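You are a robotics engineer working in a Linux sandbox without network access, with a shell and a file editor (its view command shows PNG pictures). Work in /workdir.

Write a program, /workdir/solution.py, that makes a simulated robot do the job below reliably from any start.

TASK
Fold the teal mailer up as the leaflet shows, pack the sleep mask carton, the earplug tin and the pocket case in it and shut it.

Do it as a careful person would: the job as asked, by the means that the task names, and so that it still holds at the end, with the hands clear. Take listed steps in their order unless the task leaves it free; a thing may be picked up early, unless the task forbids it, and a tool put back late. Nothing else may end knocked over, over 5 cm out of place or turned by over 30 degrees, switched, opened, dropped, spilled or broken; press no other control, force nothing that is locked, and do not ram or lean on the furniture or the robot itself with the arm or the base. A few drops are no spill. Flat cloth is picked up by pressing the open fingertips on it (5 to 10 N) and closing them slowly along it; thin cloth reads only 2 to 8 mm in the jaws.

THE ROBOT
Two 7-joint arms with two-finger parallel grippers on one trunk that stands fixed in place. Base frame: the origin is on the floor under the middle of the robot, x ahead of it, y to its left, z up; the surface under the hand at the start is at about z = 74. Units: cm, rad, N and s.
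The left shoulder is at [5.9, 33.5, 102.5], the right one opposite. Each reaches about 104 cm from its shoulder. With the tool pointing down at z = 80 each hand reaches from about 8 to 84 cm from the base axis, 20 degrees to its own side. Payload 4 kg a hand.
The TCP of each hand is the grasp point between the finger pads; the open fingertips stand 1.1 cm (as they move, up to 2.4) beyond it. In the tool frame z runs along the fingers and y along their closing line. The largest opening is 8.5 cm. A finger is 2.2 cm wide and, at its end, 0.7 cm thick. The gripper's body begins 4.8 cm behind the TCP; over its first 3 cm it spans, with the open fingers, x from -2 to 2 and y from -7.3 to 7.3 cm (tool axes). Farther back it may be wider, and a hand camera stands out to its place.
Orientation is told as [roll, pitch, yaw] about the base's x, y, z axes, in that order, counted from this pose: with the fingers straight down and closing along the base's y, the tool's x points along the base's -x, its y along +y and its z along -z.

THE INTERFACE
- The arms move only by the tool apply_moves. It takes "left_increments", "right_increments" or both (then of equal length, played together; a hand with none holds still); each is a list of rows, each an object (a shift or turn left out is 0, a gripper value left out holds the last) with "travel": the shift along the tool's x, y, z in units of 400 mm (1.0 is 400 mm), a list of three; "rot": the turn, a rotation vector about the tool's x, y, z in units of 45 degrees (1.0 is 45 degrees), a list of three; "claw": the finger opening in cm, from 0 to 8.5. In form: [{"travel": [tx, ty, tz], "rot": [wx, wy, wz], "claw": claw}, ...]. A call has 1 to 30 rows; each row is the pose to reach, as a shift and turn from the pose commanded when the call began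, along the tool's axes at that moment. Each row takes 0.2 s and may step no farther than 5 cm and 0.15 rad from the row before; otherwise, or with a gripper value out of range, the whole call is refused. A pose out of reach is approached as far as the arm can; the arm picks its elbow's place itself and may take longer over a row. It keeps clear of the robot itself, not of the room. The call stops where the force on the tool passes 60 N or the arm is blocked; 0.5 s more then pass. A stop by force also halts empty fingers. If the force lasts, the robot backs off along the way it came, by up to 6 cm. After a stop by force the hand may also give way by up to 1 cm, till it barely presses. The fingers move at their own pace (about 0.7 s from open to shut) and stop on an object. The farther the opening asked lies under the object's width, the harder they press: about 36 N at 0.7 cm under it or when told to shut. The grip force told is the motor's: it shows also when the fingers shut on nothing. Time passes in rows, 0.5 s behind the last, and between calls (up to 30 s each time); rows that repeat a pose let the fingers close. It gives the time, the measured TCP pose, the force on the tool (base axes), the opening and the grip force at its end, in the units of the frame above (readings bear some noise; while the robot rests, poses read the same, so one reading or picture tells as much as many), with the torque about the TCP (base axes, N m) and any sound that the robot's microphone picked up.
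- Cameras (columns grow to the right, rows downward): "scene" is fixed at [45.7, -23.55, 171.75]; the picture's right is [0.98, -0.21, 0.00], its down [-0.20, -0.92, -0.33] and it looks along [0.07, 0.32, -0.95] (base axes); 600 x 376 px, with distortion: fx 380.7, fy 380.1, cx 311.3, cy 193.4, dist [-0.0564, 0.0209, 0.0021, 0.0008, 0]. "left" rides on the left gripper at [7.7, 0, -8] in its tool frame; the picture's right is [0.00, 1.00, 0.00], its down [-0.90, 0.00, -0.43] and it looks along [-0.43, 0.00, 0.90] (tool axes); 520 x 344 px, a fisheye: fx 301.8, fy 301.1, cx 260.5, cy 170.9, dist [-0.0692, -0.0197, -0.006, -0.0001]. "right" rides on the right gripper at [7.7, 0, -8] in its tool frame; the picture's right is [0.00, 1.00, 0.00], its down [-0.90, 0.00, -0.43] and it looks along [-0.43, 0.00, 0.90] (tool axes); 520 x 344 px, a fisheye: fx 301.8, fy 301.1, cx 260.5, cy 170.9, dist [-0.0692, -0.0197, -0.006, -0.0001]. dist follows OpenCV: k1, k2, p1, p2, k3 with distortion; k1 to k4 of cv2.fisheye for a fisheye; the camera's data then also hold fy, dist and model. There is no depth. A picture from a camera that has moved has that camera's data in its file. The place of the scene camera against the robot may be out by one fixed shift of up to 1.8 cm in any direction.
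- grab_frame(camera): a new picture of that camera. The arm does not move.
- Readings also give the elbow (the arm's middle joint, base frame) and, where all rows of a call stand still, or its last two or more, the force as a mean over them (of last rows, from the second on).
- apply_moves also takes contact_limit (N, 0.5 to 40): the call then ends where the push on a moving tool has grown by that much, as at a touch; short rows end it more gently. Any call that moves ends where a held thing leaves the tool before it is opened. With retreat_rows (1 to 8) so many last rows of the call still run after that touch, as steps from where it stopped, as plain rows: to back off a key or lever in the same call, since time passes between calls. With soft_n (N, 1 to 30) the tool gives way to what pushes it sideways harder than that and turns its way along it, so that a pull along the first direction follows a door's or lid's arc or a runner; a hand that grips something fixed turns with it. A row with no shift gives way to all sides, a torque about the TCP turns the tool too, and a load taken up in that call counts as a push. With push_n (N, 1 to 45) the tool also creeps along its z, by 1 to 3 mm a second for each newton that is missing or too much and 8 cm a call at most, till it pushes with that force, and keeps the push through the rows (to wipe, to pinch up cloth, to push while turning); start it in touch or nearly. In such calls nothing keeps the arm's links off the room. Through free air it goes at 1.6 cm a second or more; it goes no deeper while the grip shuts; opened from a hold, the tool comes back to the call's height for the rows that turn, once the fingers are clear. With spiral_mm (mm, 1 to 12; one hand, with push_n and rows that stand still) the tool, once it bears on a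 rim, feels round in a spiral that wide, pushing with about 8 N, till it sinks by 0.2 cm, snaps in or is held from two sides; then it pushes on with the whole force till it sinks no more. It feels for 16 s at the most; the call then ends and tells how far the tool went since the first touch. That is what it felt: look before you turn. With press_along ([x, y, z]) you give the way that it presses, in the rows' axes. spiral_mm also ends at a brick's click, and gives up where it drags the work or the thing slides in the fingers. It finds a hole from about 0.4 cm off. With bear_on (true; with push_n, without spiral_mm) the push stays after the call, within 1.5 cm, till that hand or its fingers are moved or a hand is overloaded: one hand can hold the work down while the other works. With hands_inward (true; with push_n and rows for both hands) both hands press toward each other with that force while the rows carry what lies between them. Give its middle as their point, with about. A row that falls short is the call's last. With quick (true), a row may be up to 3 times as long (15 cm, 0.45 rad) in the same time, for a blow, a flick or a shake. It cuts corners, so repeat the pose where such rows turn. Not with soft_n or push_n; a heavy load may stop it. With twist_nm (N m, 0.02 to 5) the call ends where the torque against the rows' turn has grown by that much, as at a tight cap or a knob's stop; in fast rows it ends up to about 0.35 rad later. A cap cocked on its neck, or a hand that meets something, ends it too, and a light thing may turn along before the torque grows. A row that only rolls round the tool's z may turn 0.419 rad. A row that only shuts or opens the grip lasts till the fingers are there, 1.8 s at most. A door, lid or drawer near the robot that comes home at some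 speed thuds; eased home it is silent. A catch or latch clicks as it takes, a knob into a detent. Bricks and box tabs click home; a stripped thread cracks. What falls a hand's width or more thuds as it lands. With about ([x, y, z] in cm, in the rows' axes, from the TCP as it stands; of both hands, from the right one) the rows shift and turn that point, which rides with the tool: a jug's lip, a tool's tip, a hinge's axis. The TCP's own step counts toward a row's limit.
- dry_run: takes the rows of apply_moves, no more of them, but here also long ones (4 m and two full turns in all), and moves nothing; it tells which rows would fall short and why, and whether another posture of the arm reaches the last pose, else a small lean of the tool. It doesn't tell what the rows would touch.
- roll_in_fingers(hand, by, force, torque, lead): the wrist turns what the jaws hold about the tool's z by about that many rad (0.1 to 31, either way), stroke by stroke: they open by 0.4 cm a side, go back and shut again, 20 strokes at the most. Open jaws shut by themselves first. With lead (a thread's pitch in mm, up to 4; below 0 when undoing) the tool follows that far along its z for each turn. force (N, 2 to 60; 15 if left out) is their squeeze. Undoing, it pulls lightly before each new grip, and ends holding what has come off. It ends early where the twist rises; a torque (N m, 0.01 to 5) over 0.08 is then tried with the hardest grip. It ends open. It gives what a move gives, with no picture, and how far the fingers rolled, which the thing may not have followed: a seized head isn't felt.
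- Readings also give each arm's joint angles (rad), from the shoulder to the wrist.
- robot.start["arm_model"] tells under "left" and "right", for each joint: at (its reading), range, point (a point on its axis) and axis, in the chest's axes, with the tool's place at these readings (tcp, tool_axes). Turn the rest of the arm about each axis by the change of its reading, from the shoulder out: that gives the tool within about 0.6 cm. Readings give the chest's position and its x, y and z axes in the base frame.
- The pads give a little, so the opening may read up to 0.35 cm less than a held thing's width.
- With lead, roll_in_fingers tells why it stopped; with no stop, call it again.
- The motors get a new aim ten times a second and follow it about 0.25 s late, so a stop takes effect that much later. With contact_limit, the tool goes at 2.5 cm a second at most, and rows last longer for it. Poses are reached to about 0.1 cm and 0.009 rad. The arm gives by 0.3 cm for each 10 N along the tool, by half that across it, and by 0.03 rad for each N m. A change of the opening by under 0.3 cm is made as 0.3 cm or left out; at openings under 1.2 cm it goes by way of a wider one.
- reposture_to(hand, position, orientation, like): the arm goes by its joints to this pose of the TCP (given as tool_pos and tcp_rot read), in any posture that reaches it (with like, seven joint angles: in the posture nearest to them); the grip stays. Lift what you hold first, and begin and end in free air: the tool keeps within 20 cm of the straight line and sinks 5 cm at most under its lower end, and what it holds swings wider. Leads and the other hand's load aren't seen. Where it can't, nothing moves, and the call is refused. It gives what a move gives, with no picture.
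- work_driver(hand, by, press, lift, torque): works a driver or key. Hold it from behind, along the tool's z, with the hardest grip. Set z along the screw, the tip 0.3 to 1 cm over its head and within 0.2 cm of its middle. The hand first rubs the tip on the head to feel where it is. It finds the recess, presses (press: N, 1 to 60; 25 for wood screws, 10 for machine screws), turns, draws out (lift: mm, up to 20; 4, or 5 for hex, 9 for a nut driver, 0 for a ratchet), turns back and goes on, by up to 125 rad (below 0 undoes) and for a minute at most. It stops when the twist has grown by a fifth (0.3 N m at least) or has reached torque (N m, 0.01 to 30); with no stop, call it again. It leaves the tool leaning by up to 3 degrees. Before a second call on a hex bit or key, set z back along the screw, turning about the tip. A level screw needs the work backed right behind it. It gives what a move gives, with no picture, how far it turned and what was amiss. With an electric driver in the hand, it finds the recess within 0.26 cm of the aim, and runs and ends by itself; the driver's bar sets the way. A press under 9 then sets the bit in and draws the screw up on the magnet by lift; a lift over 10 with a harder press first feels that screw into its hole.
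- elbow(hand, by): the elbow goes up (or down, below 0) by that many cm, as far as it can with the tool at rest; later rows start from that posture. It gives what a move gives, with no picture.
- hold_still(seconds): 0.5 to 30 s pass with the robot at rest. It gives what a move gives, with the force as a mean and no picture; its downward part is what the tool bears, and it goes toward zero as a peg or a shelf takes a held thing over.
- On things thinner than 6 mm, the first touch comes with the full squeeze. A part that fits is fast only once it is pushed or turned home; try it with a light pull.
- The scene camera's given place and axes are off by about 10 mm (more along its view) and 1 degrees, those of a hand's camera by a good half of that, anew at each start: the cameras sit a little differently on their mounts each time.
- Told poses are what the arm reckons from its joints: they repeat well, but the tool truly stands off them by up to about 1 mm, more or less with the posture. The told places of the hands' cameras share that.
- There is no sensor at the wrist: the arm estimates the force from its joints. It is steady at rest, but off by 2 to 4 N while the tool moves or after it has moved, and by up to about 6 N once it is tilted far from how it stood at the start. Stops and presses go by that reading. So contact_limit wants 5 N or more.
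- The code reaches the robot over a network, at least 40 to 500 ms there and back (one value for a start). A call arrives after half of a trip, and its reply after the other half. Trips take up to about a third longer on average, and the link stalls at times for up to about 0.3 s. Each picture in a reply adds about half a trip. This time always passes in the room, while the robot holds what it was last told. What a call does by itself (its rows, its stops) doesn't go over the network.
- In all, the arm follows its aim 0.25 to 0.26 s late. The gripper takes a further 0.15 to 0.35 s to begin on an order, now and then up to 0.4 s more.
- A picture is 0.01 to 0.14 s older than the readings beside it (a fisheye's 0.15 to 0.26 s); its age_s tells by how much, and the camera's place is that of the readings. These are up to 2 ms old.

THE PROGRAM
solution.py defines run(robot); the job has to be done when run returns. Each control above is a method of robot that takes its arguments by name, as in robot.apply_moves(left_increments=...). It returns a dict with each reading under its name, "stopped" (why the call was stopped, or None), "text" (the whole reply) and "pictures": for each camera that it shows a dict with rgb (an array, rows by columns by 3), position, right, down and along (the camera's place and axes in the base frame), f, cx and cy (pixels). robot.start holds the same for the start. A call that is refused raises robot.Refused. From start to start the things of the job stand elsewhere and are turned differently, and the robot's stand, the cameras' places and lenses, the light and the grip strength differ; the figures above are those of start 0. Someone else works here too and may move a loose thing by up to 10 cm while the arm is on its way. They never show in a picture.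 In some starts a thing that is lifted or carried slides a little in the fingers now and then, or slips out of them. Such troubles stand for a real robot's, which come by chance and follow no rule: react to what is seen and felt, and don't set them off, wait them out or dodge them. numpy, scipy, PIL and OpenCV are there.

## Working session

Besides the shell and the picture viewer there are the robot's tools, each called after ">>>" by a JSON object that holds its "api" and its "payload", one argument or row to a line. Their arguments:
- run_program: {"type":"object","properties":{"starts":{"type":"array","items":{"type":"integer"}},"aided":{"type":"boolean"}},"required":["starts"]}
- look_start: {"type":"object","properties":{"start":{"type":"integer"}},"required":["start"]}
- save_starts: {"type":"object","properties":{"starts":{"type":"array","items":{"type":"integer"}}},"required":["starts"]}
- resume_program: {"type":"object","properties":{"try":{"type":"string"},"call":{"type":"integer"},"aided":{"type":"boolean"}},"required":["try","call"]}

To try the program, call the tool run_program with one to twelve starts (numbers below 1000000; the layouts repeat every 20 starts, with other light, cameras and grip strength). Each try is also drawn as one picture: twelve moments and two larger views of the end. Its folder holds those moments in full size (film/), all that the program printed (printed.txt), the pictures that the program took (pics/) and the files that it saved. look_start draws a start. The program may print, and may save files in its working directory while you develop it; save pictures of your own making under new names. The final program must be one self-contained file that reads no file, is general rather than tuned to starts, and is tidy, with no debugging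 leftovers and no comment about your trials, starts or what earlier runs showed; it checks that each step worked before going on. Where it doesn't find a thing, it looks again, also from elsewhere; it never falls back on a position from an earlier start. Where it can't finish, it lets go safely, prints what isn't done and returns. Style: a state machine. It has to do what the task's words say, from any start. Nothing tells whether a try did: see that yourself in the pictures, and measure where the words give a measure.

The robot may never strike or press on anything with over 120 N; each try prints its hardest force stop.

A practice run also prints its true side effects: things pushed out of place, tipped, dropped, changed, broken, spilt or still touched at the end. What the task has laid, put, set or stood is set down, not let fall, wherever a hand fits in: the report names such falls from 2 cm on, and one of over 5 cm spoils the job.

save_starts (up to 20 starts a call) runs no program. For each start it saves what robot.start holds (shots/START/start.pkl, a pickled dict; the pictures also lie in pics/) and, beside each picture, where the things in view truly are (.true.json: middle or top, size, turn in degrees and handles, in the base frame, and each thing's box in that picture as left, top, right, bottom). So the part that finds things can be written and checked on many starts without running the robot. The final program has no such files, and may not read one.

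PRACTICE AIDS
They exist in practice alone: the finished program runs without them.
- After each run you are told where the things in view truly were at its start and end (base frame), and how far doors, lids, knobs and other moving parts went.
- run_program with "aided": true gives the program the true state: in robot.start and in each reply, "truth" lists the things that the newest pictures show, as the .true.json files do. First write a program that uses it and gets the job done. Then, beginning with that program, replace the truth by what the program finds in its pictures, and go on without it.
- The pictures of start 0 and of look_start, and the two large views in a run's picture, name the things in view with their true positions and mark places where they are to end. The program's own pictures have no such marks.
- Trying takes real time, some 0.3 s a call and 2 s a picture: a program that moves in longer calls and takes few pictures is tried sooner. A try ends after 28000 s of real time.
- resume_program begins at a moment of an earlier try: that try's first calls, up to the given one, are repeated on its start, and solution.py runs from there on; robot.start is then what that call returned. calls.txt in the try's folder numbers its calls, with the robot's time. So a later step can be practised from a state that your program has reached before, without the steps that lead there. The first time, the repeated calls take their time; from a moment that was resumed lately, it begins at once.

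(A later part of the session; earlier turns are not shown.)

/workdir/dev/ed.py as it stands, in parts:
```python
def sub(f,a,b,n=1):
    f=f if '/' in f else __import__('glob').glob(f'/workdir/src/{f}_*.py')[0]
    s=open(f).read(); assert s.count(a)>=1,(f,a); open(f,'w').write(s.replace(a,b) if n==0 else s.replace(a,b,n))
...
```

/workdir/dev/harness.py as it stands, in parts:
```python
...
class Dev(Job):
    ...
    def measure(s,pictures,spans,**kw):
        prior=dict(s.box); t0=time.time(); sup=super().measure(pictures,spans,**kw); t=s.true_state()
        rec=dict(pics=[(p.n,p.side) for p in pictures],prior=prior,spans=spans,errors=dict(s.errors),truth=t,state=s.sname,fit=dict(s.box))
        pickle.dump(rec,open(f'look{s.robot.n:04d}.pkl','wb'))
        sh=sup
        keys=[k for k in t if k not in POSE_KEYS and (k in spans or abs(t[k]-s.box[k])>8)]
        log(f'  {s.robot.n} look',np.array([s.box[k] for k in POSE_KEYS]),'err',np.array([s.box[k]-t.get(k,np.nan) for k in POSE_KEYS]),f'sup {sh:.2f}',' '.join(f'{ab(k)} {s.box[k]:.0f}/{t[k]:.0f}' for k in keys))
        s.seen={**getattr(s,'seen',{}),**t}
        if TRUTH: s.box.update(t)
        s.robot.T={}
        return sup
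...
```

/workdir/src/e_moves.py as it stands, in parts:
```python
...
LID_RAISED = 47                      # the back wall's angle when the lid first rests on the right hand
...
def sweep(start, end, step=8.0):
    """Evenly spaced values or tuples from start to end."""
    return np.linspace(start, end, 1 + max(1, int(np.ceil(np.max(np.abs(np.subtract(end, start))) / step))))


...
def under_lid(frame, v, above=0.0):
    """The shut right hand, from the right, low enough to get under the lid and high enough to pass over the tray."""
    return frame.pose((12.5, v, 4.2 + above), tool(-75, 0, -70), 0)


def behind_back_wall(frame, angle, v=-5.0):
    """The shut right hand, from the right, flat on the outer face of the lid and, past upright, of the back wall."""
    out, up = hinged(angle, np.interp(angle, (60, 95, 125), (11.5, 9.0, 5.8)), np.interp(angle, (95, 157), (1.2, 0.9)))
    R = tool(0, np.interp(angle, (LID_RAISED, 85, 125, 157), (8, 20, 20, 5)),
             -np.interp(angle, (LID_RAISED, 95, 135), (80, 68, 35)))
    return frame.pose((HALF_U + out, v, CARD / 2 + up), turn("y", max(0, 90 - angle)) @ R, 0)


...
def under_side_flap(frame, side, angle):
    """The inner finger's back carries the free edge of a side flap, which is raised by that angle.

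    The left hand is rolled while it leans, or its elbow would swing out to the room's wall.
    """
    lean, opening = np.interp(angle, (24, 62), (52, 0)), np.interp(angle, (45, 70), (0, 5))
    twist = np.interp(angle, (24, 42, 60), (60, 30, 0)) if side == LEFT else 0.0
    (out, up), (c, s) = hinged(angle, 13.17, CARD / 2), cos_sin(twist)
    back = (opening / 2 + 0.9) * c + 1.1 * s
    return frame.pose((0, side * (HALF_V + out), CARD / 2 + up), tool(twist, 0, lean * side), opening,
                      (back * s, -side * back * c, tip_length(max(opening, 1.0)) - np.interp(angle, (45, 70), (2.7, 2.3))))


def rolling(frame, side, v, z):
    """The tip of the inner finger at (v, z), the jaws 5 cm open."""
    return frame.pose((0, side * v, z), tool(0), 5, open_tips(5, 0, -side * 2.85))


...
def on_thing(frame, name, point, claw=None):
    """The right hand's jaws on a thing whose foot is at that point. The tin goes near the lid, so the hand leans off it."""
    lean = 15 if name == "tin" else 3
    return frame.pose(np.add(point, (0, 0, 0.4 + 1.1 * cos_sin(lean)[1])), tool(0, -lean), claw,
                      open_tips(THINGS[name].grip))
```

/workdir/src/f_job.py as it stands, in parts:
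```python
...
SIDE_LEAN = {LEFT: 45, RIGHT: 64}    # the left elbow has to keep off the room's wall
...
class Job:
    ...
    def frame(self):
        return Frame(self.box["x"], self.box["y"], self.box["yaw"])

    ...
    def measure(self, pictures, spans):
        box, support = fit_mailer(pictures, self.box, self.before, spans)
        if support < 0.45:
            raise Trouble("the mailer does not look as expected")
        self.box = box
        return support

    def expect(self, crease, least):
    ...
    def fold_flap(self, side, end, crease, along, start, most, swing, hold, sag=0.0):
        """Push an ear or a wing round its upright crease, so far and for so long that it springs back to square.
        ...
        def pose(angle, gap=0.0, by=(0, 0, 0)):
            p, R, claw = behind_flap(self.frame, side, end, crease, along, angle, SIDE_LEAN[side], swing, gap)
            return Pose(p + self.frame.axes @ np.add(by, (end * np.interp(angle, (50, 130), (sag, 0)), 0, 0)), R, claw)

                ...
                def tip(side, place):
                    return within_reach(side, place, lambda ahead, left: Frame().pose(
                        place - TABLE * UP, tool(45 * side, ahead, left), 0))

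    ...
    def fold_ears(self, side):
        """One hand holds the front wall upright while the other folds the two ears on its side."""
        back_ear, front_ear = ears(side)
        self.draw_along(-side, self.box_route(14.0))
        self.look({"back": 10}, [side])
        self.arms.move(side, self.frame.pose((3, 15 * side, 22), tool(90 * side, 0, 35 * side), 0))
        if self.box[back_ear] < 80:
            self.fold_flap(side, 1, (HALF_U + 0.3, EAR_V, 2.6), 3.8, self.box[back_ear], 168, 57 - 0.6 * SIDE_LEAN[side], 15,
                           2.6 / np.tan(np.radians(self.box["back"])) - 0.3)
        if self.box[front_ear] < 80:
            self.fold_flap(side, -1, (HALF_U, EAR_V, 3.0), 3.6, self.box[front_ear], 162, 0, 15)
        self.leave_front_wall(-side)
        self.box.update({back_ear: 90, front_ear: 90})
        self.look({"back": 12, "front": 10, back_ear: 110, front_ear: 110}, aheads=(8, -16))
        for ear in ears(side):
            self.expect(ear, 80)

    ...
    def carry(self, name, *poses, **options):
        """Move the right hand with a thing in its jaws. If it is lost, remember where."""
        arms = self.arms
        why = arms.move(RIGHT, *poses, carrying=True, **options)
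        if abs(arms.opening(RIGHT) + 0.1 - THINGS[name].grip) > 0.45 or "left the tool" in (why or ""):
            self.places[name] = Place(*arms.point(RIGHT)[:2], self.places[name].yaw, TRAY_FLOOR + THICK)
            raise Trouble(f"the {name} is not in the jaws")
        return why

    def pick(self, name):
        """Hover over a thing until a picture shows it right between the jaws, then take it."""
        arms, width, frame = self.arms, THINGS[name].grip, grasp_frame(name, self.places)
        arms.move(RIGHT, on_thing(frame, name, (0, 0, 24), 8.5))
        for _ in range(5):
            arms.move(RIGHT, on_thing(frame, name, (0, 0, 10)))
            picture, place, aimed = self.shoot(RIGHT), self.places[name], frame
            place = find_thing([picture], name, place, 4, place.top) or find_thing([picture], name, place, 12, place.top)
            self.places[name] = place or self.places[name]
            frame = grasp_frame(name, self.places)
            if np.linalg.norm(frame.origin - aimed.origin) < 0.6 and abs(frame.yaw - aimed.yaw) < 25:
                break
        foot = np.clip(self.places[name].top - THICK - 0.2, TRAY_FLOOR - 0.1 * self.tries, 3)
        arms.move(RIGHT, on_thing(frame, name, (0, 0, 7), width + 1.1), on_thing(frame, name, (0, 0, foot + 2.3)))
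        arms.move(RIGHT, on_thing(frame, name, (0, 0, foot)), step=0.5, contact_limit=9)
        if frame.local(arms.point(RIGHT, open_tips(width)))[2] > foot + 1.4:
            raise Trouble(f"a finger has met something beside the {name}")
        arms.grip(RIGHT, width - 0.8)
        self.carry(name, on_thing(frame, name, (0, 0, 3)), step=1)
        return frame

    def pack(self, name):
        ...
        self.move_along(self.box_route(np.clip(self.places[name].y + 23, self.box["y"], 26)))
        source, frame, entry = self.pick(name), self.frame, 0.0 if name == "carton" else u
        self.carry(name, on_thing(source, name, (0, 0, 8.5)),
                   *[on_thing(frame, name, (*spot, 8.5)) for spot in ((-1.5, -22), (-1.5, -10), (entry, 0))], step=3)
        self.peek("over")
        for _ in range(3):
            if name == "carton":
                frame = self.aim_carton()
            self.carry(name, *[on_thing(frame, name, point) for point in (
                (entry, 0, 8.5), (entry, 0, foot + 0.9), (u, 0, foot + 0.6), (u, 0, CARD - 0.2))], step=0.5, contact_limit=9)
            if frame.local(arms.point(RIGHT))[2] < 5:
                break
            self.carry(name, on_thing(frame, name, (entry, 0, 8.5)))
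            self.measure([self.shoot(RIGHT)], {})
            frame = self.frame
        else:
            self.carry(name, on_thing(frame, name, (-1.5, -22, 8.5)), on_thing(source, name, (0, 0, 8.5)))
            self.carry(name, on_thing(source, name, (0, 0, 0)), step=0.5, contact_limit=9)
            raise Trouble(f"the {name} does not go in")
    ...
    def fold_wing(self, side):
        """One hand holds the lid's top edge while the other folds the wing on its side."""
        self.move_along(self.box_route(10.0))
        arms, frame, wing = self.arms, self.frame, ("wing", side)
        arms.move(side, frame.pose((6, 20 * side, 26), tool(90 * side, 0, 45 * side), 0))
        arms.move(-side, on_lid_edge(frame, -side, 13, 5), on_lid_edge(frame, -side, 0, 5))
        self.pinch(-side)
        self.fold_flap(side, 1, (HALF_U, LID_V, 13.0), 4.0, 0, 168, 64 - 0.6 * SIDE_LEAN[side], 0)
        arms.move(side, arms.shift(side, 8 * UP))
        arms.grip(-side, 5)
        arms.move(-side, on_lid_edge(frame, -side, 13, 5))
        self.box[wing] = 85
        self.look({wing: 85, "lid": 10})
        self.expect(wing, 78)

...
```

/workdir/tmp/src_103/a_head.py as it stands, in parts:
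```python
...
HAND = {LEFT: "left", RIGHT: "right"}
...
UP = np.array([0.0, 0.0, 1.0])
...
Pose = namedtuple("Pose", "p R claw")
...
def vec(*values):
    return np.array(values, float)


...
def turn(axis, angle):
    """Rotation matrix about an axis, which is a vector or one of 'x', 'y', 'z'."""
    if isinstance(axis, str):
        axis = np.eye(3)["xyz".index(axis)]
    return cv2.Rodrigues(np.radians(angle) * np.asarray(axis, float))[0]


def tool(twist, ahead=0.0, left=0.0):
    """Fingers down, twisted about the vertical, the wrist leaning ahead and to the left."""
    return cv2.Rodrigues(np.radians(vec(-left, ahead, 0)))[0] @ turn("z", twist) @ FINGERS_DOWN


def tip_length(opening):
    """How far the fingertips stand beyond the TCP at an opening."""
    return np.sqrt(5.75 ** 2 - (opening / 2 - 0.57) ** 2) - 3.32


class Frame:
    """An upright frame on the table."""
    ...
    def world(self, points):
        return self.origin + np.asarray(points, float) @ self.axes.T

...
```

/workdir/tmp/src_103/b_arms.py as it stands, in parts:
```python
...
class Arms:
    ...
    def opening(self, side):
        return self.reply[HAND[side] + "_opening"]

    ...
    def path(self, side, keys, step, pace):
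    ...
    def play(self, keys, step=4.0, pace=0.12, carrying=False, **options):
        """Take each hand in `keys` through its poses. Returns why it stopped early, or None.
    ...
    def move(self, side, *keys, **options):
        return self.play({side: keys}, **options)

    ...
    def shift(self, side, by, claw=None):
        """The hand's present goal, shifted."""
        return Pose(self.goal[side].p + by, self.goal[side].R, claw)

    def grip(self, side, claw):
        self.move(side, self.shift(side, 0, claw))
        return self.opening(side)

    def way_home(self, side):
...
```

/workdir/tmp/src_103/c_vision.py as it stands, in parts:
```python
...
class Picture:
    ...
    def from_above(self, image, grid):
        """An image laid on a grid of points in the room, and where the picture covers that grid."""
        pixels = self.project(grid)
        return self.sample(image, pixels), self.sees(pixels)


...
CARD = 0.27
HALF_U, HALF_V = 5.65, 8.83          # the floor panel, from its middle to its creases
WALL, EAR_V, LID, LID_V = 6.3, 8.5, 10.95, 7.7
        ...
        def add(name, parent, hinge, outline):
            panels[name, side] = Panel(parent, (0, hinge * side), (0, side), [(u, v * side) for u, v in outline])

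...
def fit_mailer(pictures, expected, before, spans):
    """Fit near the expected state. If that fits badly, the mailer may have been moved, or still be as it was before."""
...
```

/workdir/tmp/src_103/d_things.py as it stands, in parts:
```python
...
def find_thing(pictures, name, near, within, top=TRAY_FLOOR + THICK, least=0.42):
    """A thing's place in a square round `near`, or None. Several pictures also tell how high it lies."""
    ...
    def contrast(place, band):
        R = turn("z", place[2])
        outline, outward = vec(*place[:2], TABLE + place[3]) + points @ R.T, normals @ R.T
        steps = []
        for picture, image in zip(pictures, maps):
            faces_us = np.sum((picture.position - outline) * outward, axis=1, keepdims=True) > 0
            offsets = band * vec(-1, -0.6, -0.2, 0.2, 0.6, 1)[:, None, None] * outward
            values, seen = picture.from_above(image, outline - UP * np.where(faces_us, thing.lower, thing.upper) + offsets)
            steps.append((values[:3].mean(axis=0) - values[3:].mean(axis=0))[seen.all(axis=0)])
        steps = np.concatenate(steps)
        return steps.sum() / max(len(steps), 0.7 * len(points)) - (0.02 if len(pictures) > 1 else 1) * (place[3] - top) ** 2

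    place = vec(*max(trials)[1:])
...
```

```bash
cd /workdir && for f in src/*.py; do awk -v f=$f 'length($0)>120{print f":"NR": "$0}' $f; done; cat dev/ed.py
```

```text
src/c_vision.py:84:         add("wing", "lid", LID_V, [(12.3, LID_V), (13.1, 9.9), (14.8, 11.85), (16.8, 12.95), (20.3, 12.95), (22.1, LID_V)])
src/d_things.py:85:             values, seen = picture.from_above(image, outline - UP * np.where(faces_us, thing.lower, thing.upper) + offsets)
src/d_things.py:88:         return steps.sum() / max(len(steps), 0.7 * len(points)) - (0.02 if len(pictures) > 1 else 1) * (place[3] - top) ** 2
src/e_moves.py:42:         return frame.pose((-HALF_U - out - forward, v, CARD / 2 + up), turn("y", angle - 90) @ tool(twist, 0, lean), claw)
src/e_moves.py:78:                       (back * s, -side * back * c, tip_length(max(opening, 1.0)) - np.interp(angle, (45, 70), (2.7, 2.3))))
src/e_moves.py:143:     """The right hand's jaws on a thing whose foot is at that point. The tin goes near the lid, so the hand leans off it."""
src/f_job.py:207:         arms.play({side: [Pose(vec(33 + abs(offset), 24 * side + 4 + offset, 110), tool(10 * side), 8.5)] for side in HAND})
src/f_job.py:248:                 return {side: [tip(side, Frame(*pose).world(side * corner + z * UP)) for pose in poses] for side in HAND}
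src/f_job.py:313:         arms.play({LEFT: [down._replace(p=down.p + 6 * UP), down], RIGHT: [behind_back_wall(frame, LID_RAISED)]}, step=1.5)
src/f_job.py:322:         arms.move(RIGHT, *[behind_back_wall(frame, a) for a in sweep(90, LID_RAISED)], behind_back_wall(frame, LID_RAISED, -19))
src/f_job.py:335:         arms.move(RIGHT, under_lid(frame, -9), *[behind_back_wall(frame, a) for a in sweep(LID_RAISED, 178, 6)], step=1.5)
src/f_job.py:336:         arms.move(RIGHT, *[behind_back_wall(frame, a) for a in sweep(170, 60, 10)], behind_back_wall(frame, 60, -19), step=2)
src/f_job.py:349:             self.fold_flap(side, 1, (HALF_U + 0.3, EAR_V, 2.6), 3.8, self.box[back_ear], 168, 57 - 0.6 * SIDE_LEAN[side], 15,
src/f_job.py:375:         """Swing the inner wall down and squeeze it against the outer one until its tabs click into the floor's slots."""
src/f_job.py:399:         """Press on the top of a locked side wall, which takes its tabs fully home. Tells whether the hand bore on it."""
src/f_job.py:419:             arms.move(side, rolling(frame, side, 17, 22), rolling(frame, side, 17, 8), under_side_flap(frame, side, 82), step=2)
src/f_job.py:460:             place = find_thing([picture], name, place, 4, place.top) or find_thing([picture], name, place, 12, place.top)
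src/f_job.py:494:                 (entry, 0, 8.5), (entry, 0, foot + 0.9), (u, 0, foot + 0.6), (u, 0, CARD - 0.2))], step=0.5, contact_limit=9)
def sub(f,a,b,n=1):
    f=f if '/' in f else __import__('glob').glob(f'/workdir/src/{f}_*.py')[0]
    s=open(f).read(); assert s.count(a)>=1,(f,a); open(f,'w').write(s.replace(a,b) if n==0 else s.replace(a,b,n))
def between(f,a,b,new):
    f=f if '/' in f else __import__('glob').glob(f'/workdir/src/{f}_*.py')[0]
    s=open(f).read(); i=s.index(a); j=s.index(b,i+1); open(f,'w').write(s[:i]+new+s[j:])
```

```bash
cd /workdir && cp -r src tmp/src_104pre && python3 - <<'EOF'
import sys; sys.path.insert(0,'dev')
from ed import *
sub('c','''        add("wing", "lid", LID_V, [(12.3, LID_V), (13.1, 9.9), (14.8, 11.85), (16.8, 12.95), (20.3, 12.95), (22.1, LID_V)])''',
'''        add("wing", "lid", LID_V,
            [(12.3, LID_V), (13.1, 9.9), (14.8, 11.85), (16.8, 12.95), (20.3, 12.95), (22.1, LID_V)])''')
sub('d','''            values, seen = picture.from_above(image, outline - UP * np.where(faces_us, thing.lower, thing.upper) + offsets)
''','''            edge = outline - UP * np.where(faces_us, thing.lower, thing.upper)
            values, seen = picture.from_above(image, edge + offsets)
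''')
sub('d','''        steps = np.concatenate(steps)
        return steps.sum() / max(len(steps), 0.7 * len(points)) - (0.02 if len(pictures) > 1 else 1) * (place[3] - top) ** 2
''','''        steps, stiffness = np.concatenate(steps), 0.02 if len(pictures) > 1 else 1
        return steps.sum() / max(len(steps), 0.7 * len(points)) - stiffness * (place[3] - top) ** 2
''')
sub('e','''        return frame.pose((-HALF_U - out - forward, v, CARD / 2 + up), turn("y", angle - 90) @ tool(twist, 0, lean), claw)
''','''        R = turn("y", angle - 90) @ tool(twist, 0, lean)
        return frame.pose((-HALF_U - out - forward, v, CARD / 2 + up), R, claw)
''')
sub('e','''    back = (opening / 2 + 0.9) * c + 1.1 * s
''','''    back, behind_tip = (opening / 2 + 0.9) * c + 1.1 * s, np.interp(angle, (45, 70), (2.7, 2.3))
''')
sub('e','''tip_length(max(opening, 1.0)) - np.interp(angle, (45, 70), (2.7, 2.3))))''','''tip_length(max(opening, 1.0)) - behind_tip))''')
sub('e','''The tin goes near the lid, so the hand leans off it."""''','''With the tin the hand leans off the lid."""''')
sub('f','''        arms.play({side: [Pose(vec(33 + abs(offset), 24 * side + 4 + offset, 110), tool(10 * side), 8.5)] for side in HAND})
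''','''        arms.play({side: [Pose(vec(33 + abs(offset), 24 * side + 4 + offset, 110), tool(10 * side), 8.5)]
                   for side in HAND})
''')
sub('f','''                return {side: [tip(side, Frame(*pose).world(side * corner + z * UP)) for pose in poses] for side in HAND}
''','''                return {side: [tip(side, Frame(*pose).world(side * corner + z * UP)) for pose in poses]
                        for side in HAND}
''')
sub('f','''RIGHT: [behind_back_wall(frame, LID_RAISED)]}, step=1.5)''','''RIGHT: [behind_back_wall(frame, LID_RAISED)]},
                  step=1.5)''')
sub('f','''sweep(90, LID_RAISED)], behind_back_wall(frame, LID_RAISED, -19))''','''sweep(90, LID_RAISED)],
                  behind_back_wall(frame, LID_RAISED, -19))''')
sub('f','''under_lid(frame, -9), *[behind_back_wall(frame, a) for a in sweep(LID_RAISED, 178, 6)], step=1.5)''','''under_lid(frame, -9), *[behind_back_wall(frame, a) for a in sweep(LID_RAISED, 178, 6)],
                  step=1.5)''')
sub('f','''sweep(170, 60, 10)], behind_back_wall(frame, 60, -19), step=2)''','''sweep(170, 60, 10)], behind_back_wall(frame, 60, -19),
                  step=2)''')
sub('f','''            self.fold_flap(side, 1, (HALF_U + 0.3, EAR_V, 2.6), 3.8, self.box[back_ear], 168, 57 - 0.6 * SIDE_LEAN[side], 15,
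                           2.6 / np.tan(np.radians(self.box["back"])) - 0.3)
''','''            self.fold_flap(side, 1, (HALF_U + 0.3, EAR_V, 2.6), along=3.8, start=self.box[back_ear], most=168,
                           swing=57 - 0.6 * SIDE_LEAN[side], hold=15,
                           sag=2.6 / np.tan(np.radians(self.box["back"])) - 0.3)
''')
sub('f','''(HALF_U, EAR_V, 3.0), 3.6, self.box[front_ear], 162, 0, 15)''','''(HALF_U, EAR_V, 3.0), along=3.6, start=self.box[front_ear], most=162,
                           swing=0, hold=15)''')
sub('f','''(HALF_U, LID_V, 13.0), 4.0, 0, 168, 64 - 0.6 * SIDE_LEAN[side], 0)''','''(HALF_U, LID_V, 13.0), along=4.0, start=0, most=168,
                       swing=64 - 0.6 * SIDE_LEAN[side], hold=0)''')
sub('f','''until its tabs click into the floor's slots."""''','''until its tabs click into the floor."""''')
sub('f','''which takes its tabs fully home. Tells whether the hand bore on it."""''','''which takes its tabs fully home. Tells if the hand bore on it."""''')
sub('f','''rolling(frame, side, 17, 8), under_side_flap(frame, side, 82), step=2)''','''rolling(frame, side, 17, 8),
                      under_side_flap(frame, side, 82), step=2)''')
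sub('f','''            place = find_thing([picture], name, place, 4, place.top) or find_thing([picture], name, place, 12, place.top)
''','''            place = (find_thing([picture], name, place, 4, place.top)
                     or find_thing([picture], name, place, 12, place.top))
''')
sub('f','''            self.carry(name, *[on_thing(frame, name, point) for point in (
                (entry, 0, 8.5), (entry, 0, foot + 0.9), (u, 0, foot + 0.6), (u, 0, CARD - 0.2))], step=0.5, contact_limit=9)
''','''            way_down = (entry, 0, 8.5), (entry, 0, foot + 0.9), (u, 0, foot + 0.6), (u, 0, CARD - 0.2)
            self.carry(name, *[on_thing(frame, name, point) for point in way_down], step=0.5, contact_limit=9)
''')
sub('b','''        self.move(side, self.shift(side, 0, claw))
        return self.opening(side)
''','''        self.move(side, self.shift(side, 0, claw))
''')
sub('f','''        self.box = box
        return support
''','''        self.box = box
''')
sub('f','''        return why

    def pick''','''
    def pick''')
sub('dev/harness.py',"sup=super().measure(pictures,spans,**kw);","sup=fit_mailer(pictures,s.box,s.before,spans)[1]; super().measure(pictures,spans,**kw);")
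EOF
grep -n "self.carry(" src/f_job.py | grep -E "= *self.carry|if .*self.carry"; grep -n "= *\(self\.\)\?arms.grip\|if .*\.grip(" src/*.py; dev/final; dev/mk "PEEK=[]; STOP=None; HALT=False; TRUTH=False"; python3 dev/mock.py "range(3)" | tail -8; dev/final
```

```text
1428 lines; long: []
0 e32 end(47,10) t704: [roll_side1 y59@7]
1 e22 end(45,10) t719: [square_up y59@3] [roll_side1 y59@9]
2 e22 end(45,10) t741: [roll_side1 y59@9]
The mailer is folded, packed and shut.
The mailer is folded, packed and shut.
The mailer is folded, packed and shut.
1428 lines; long: []
```

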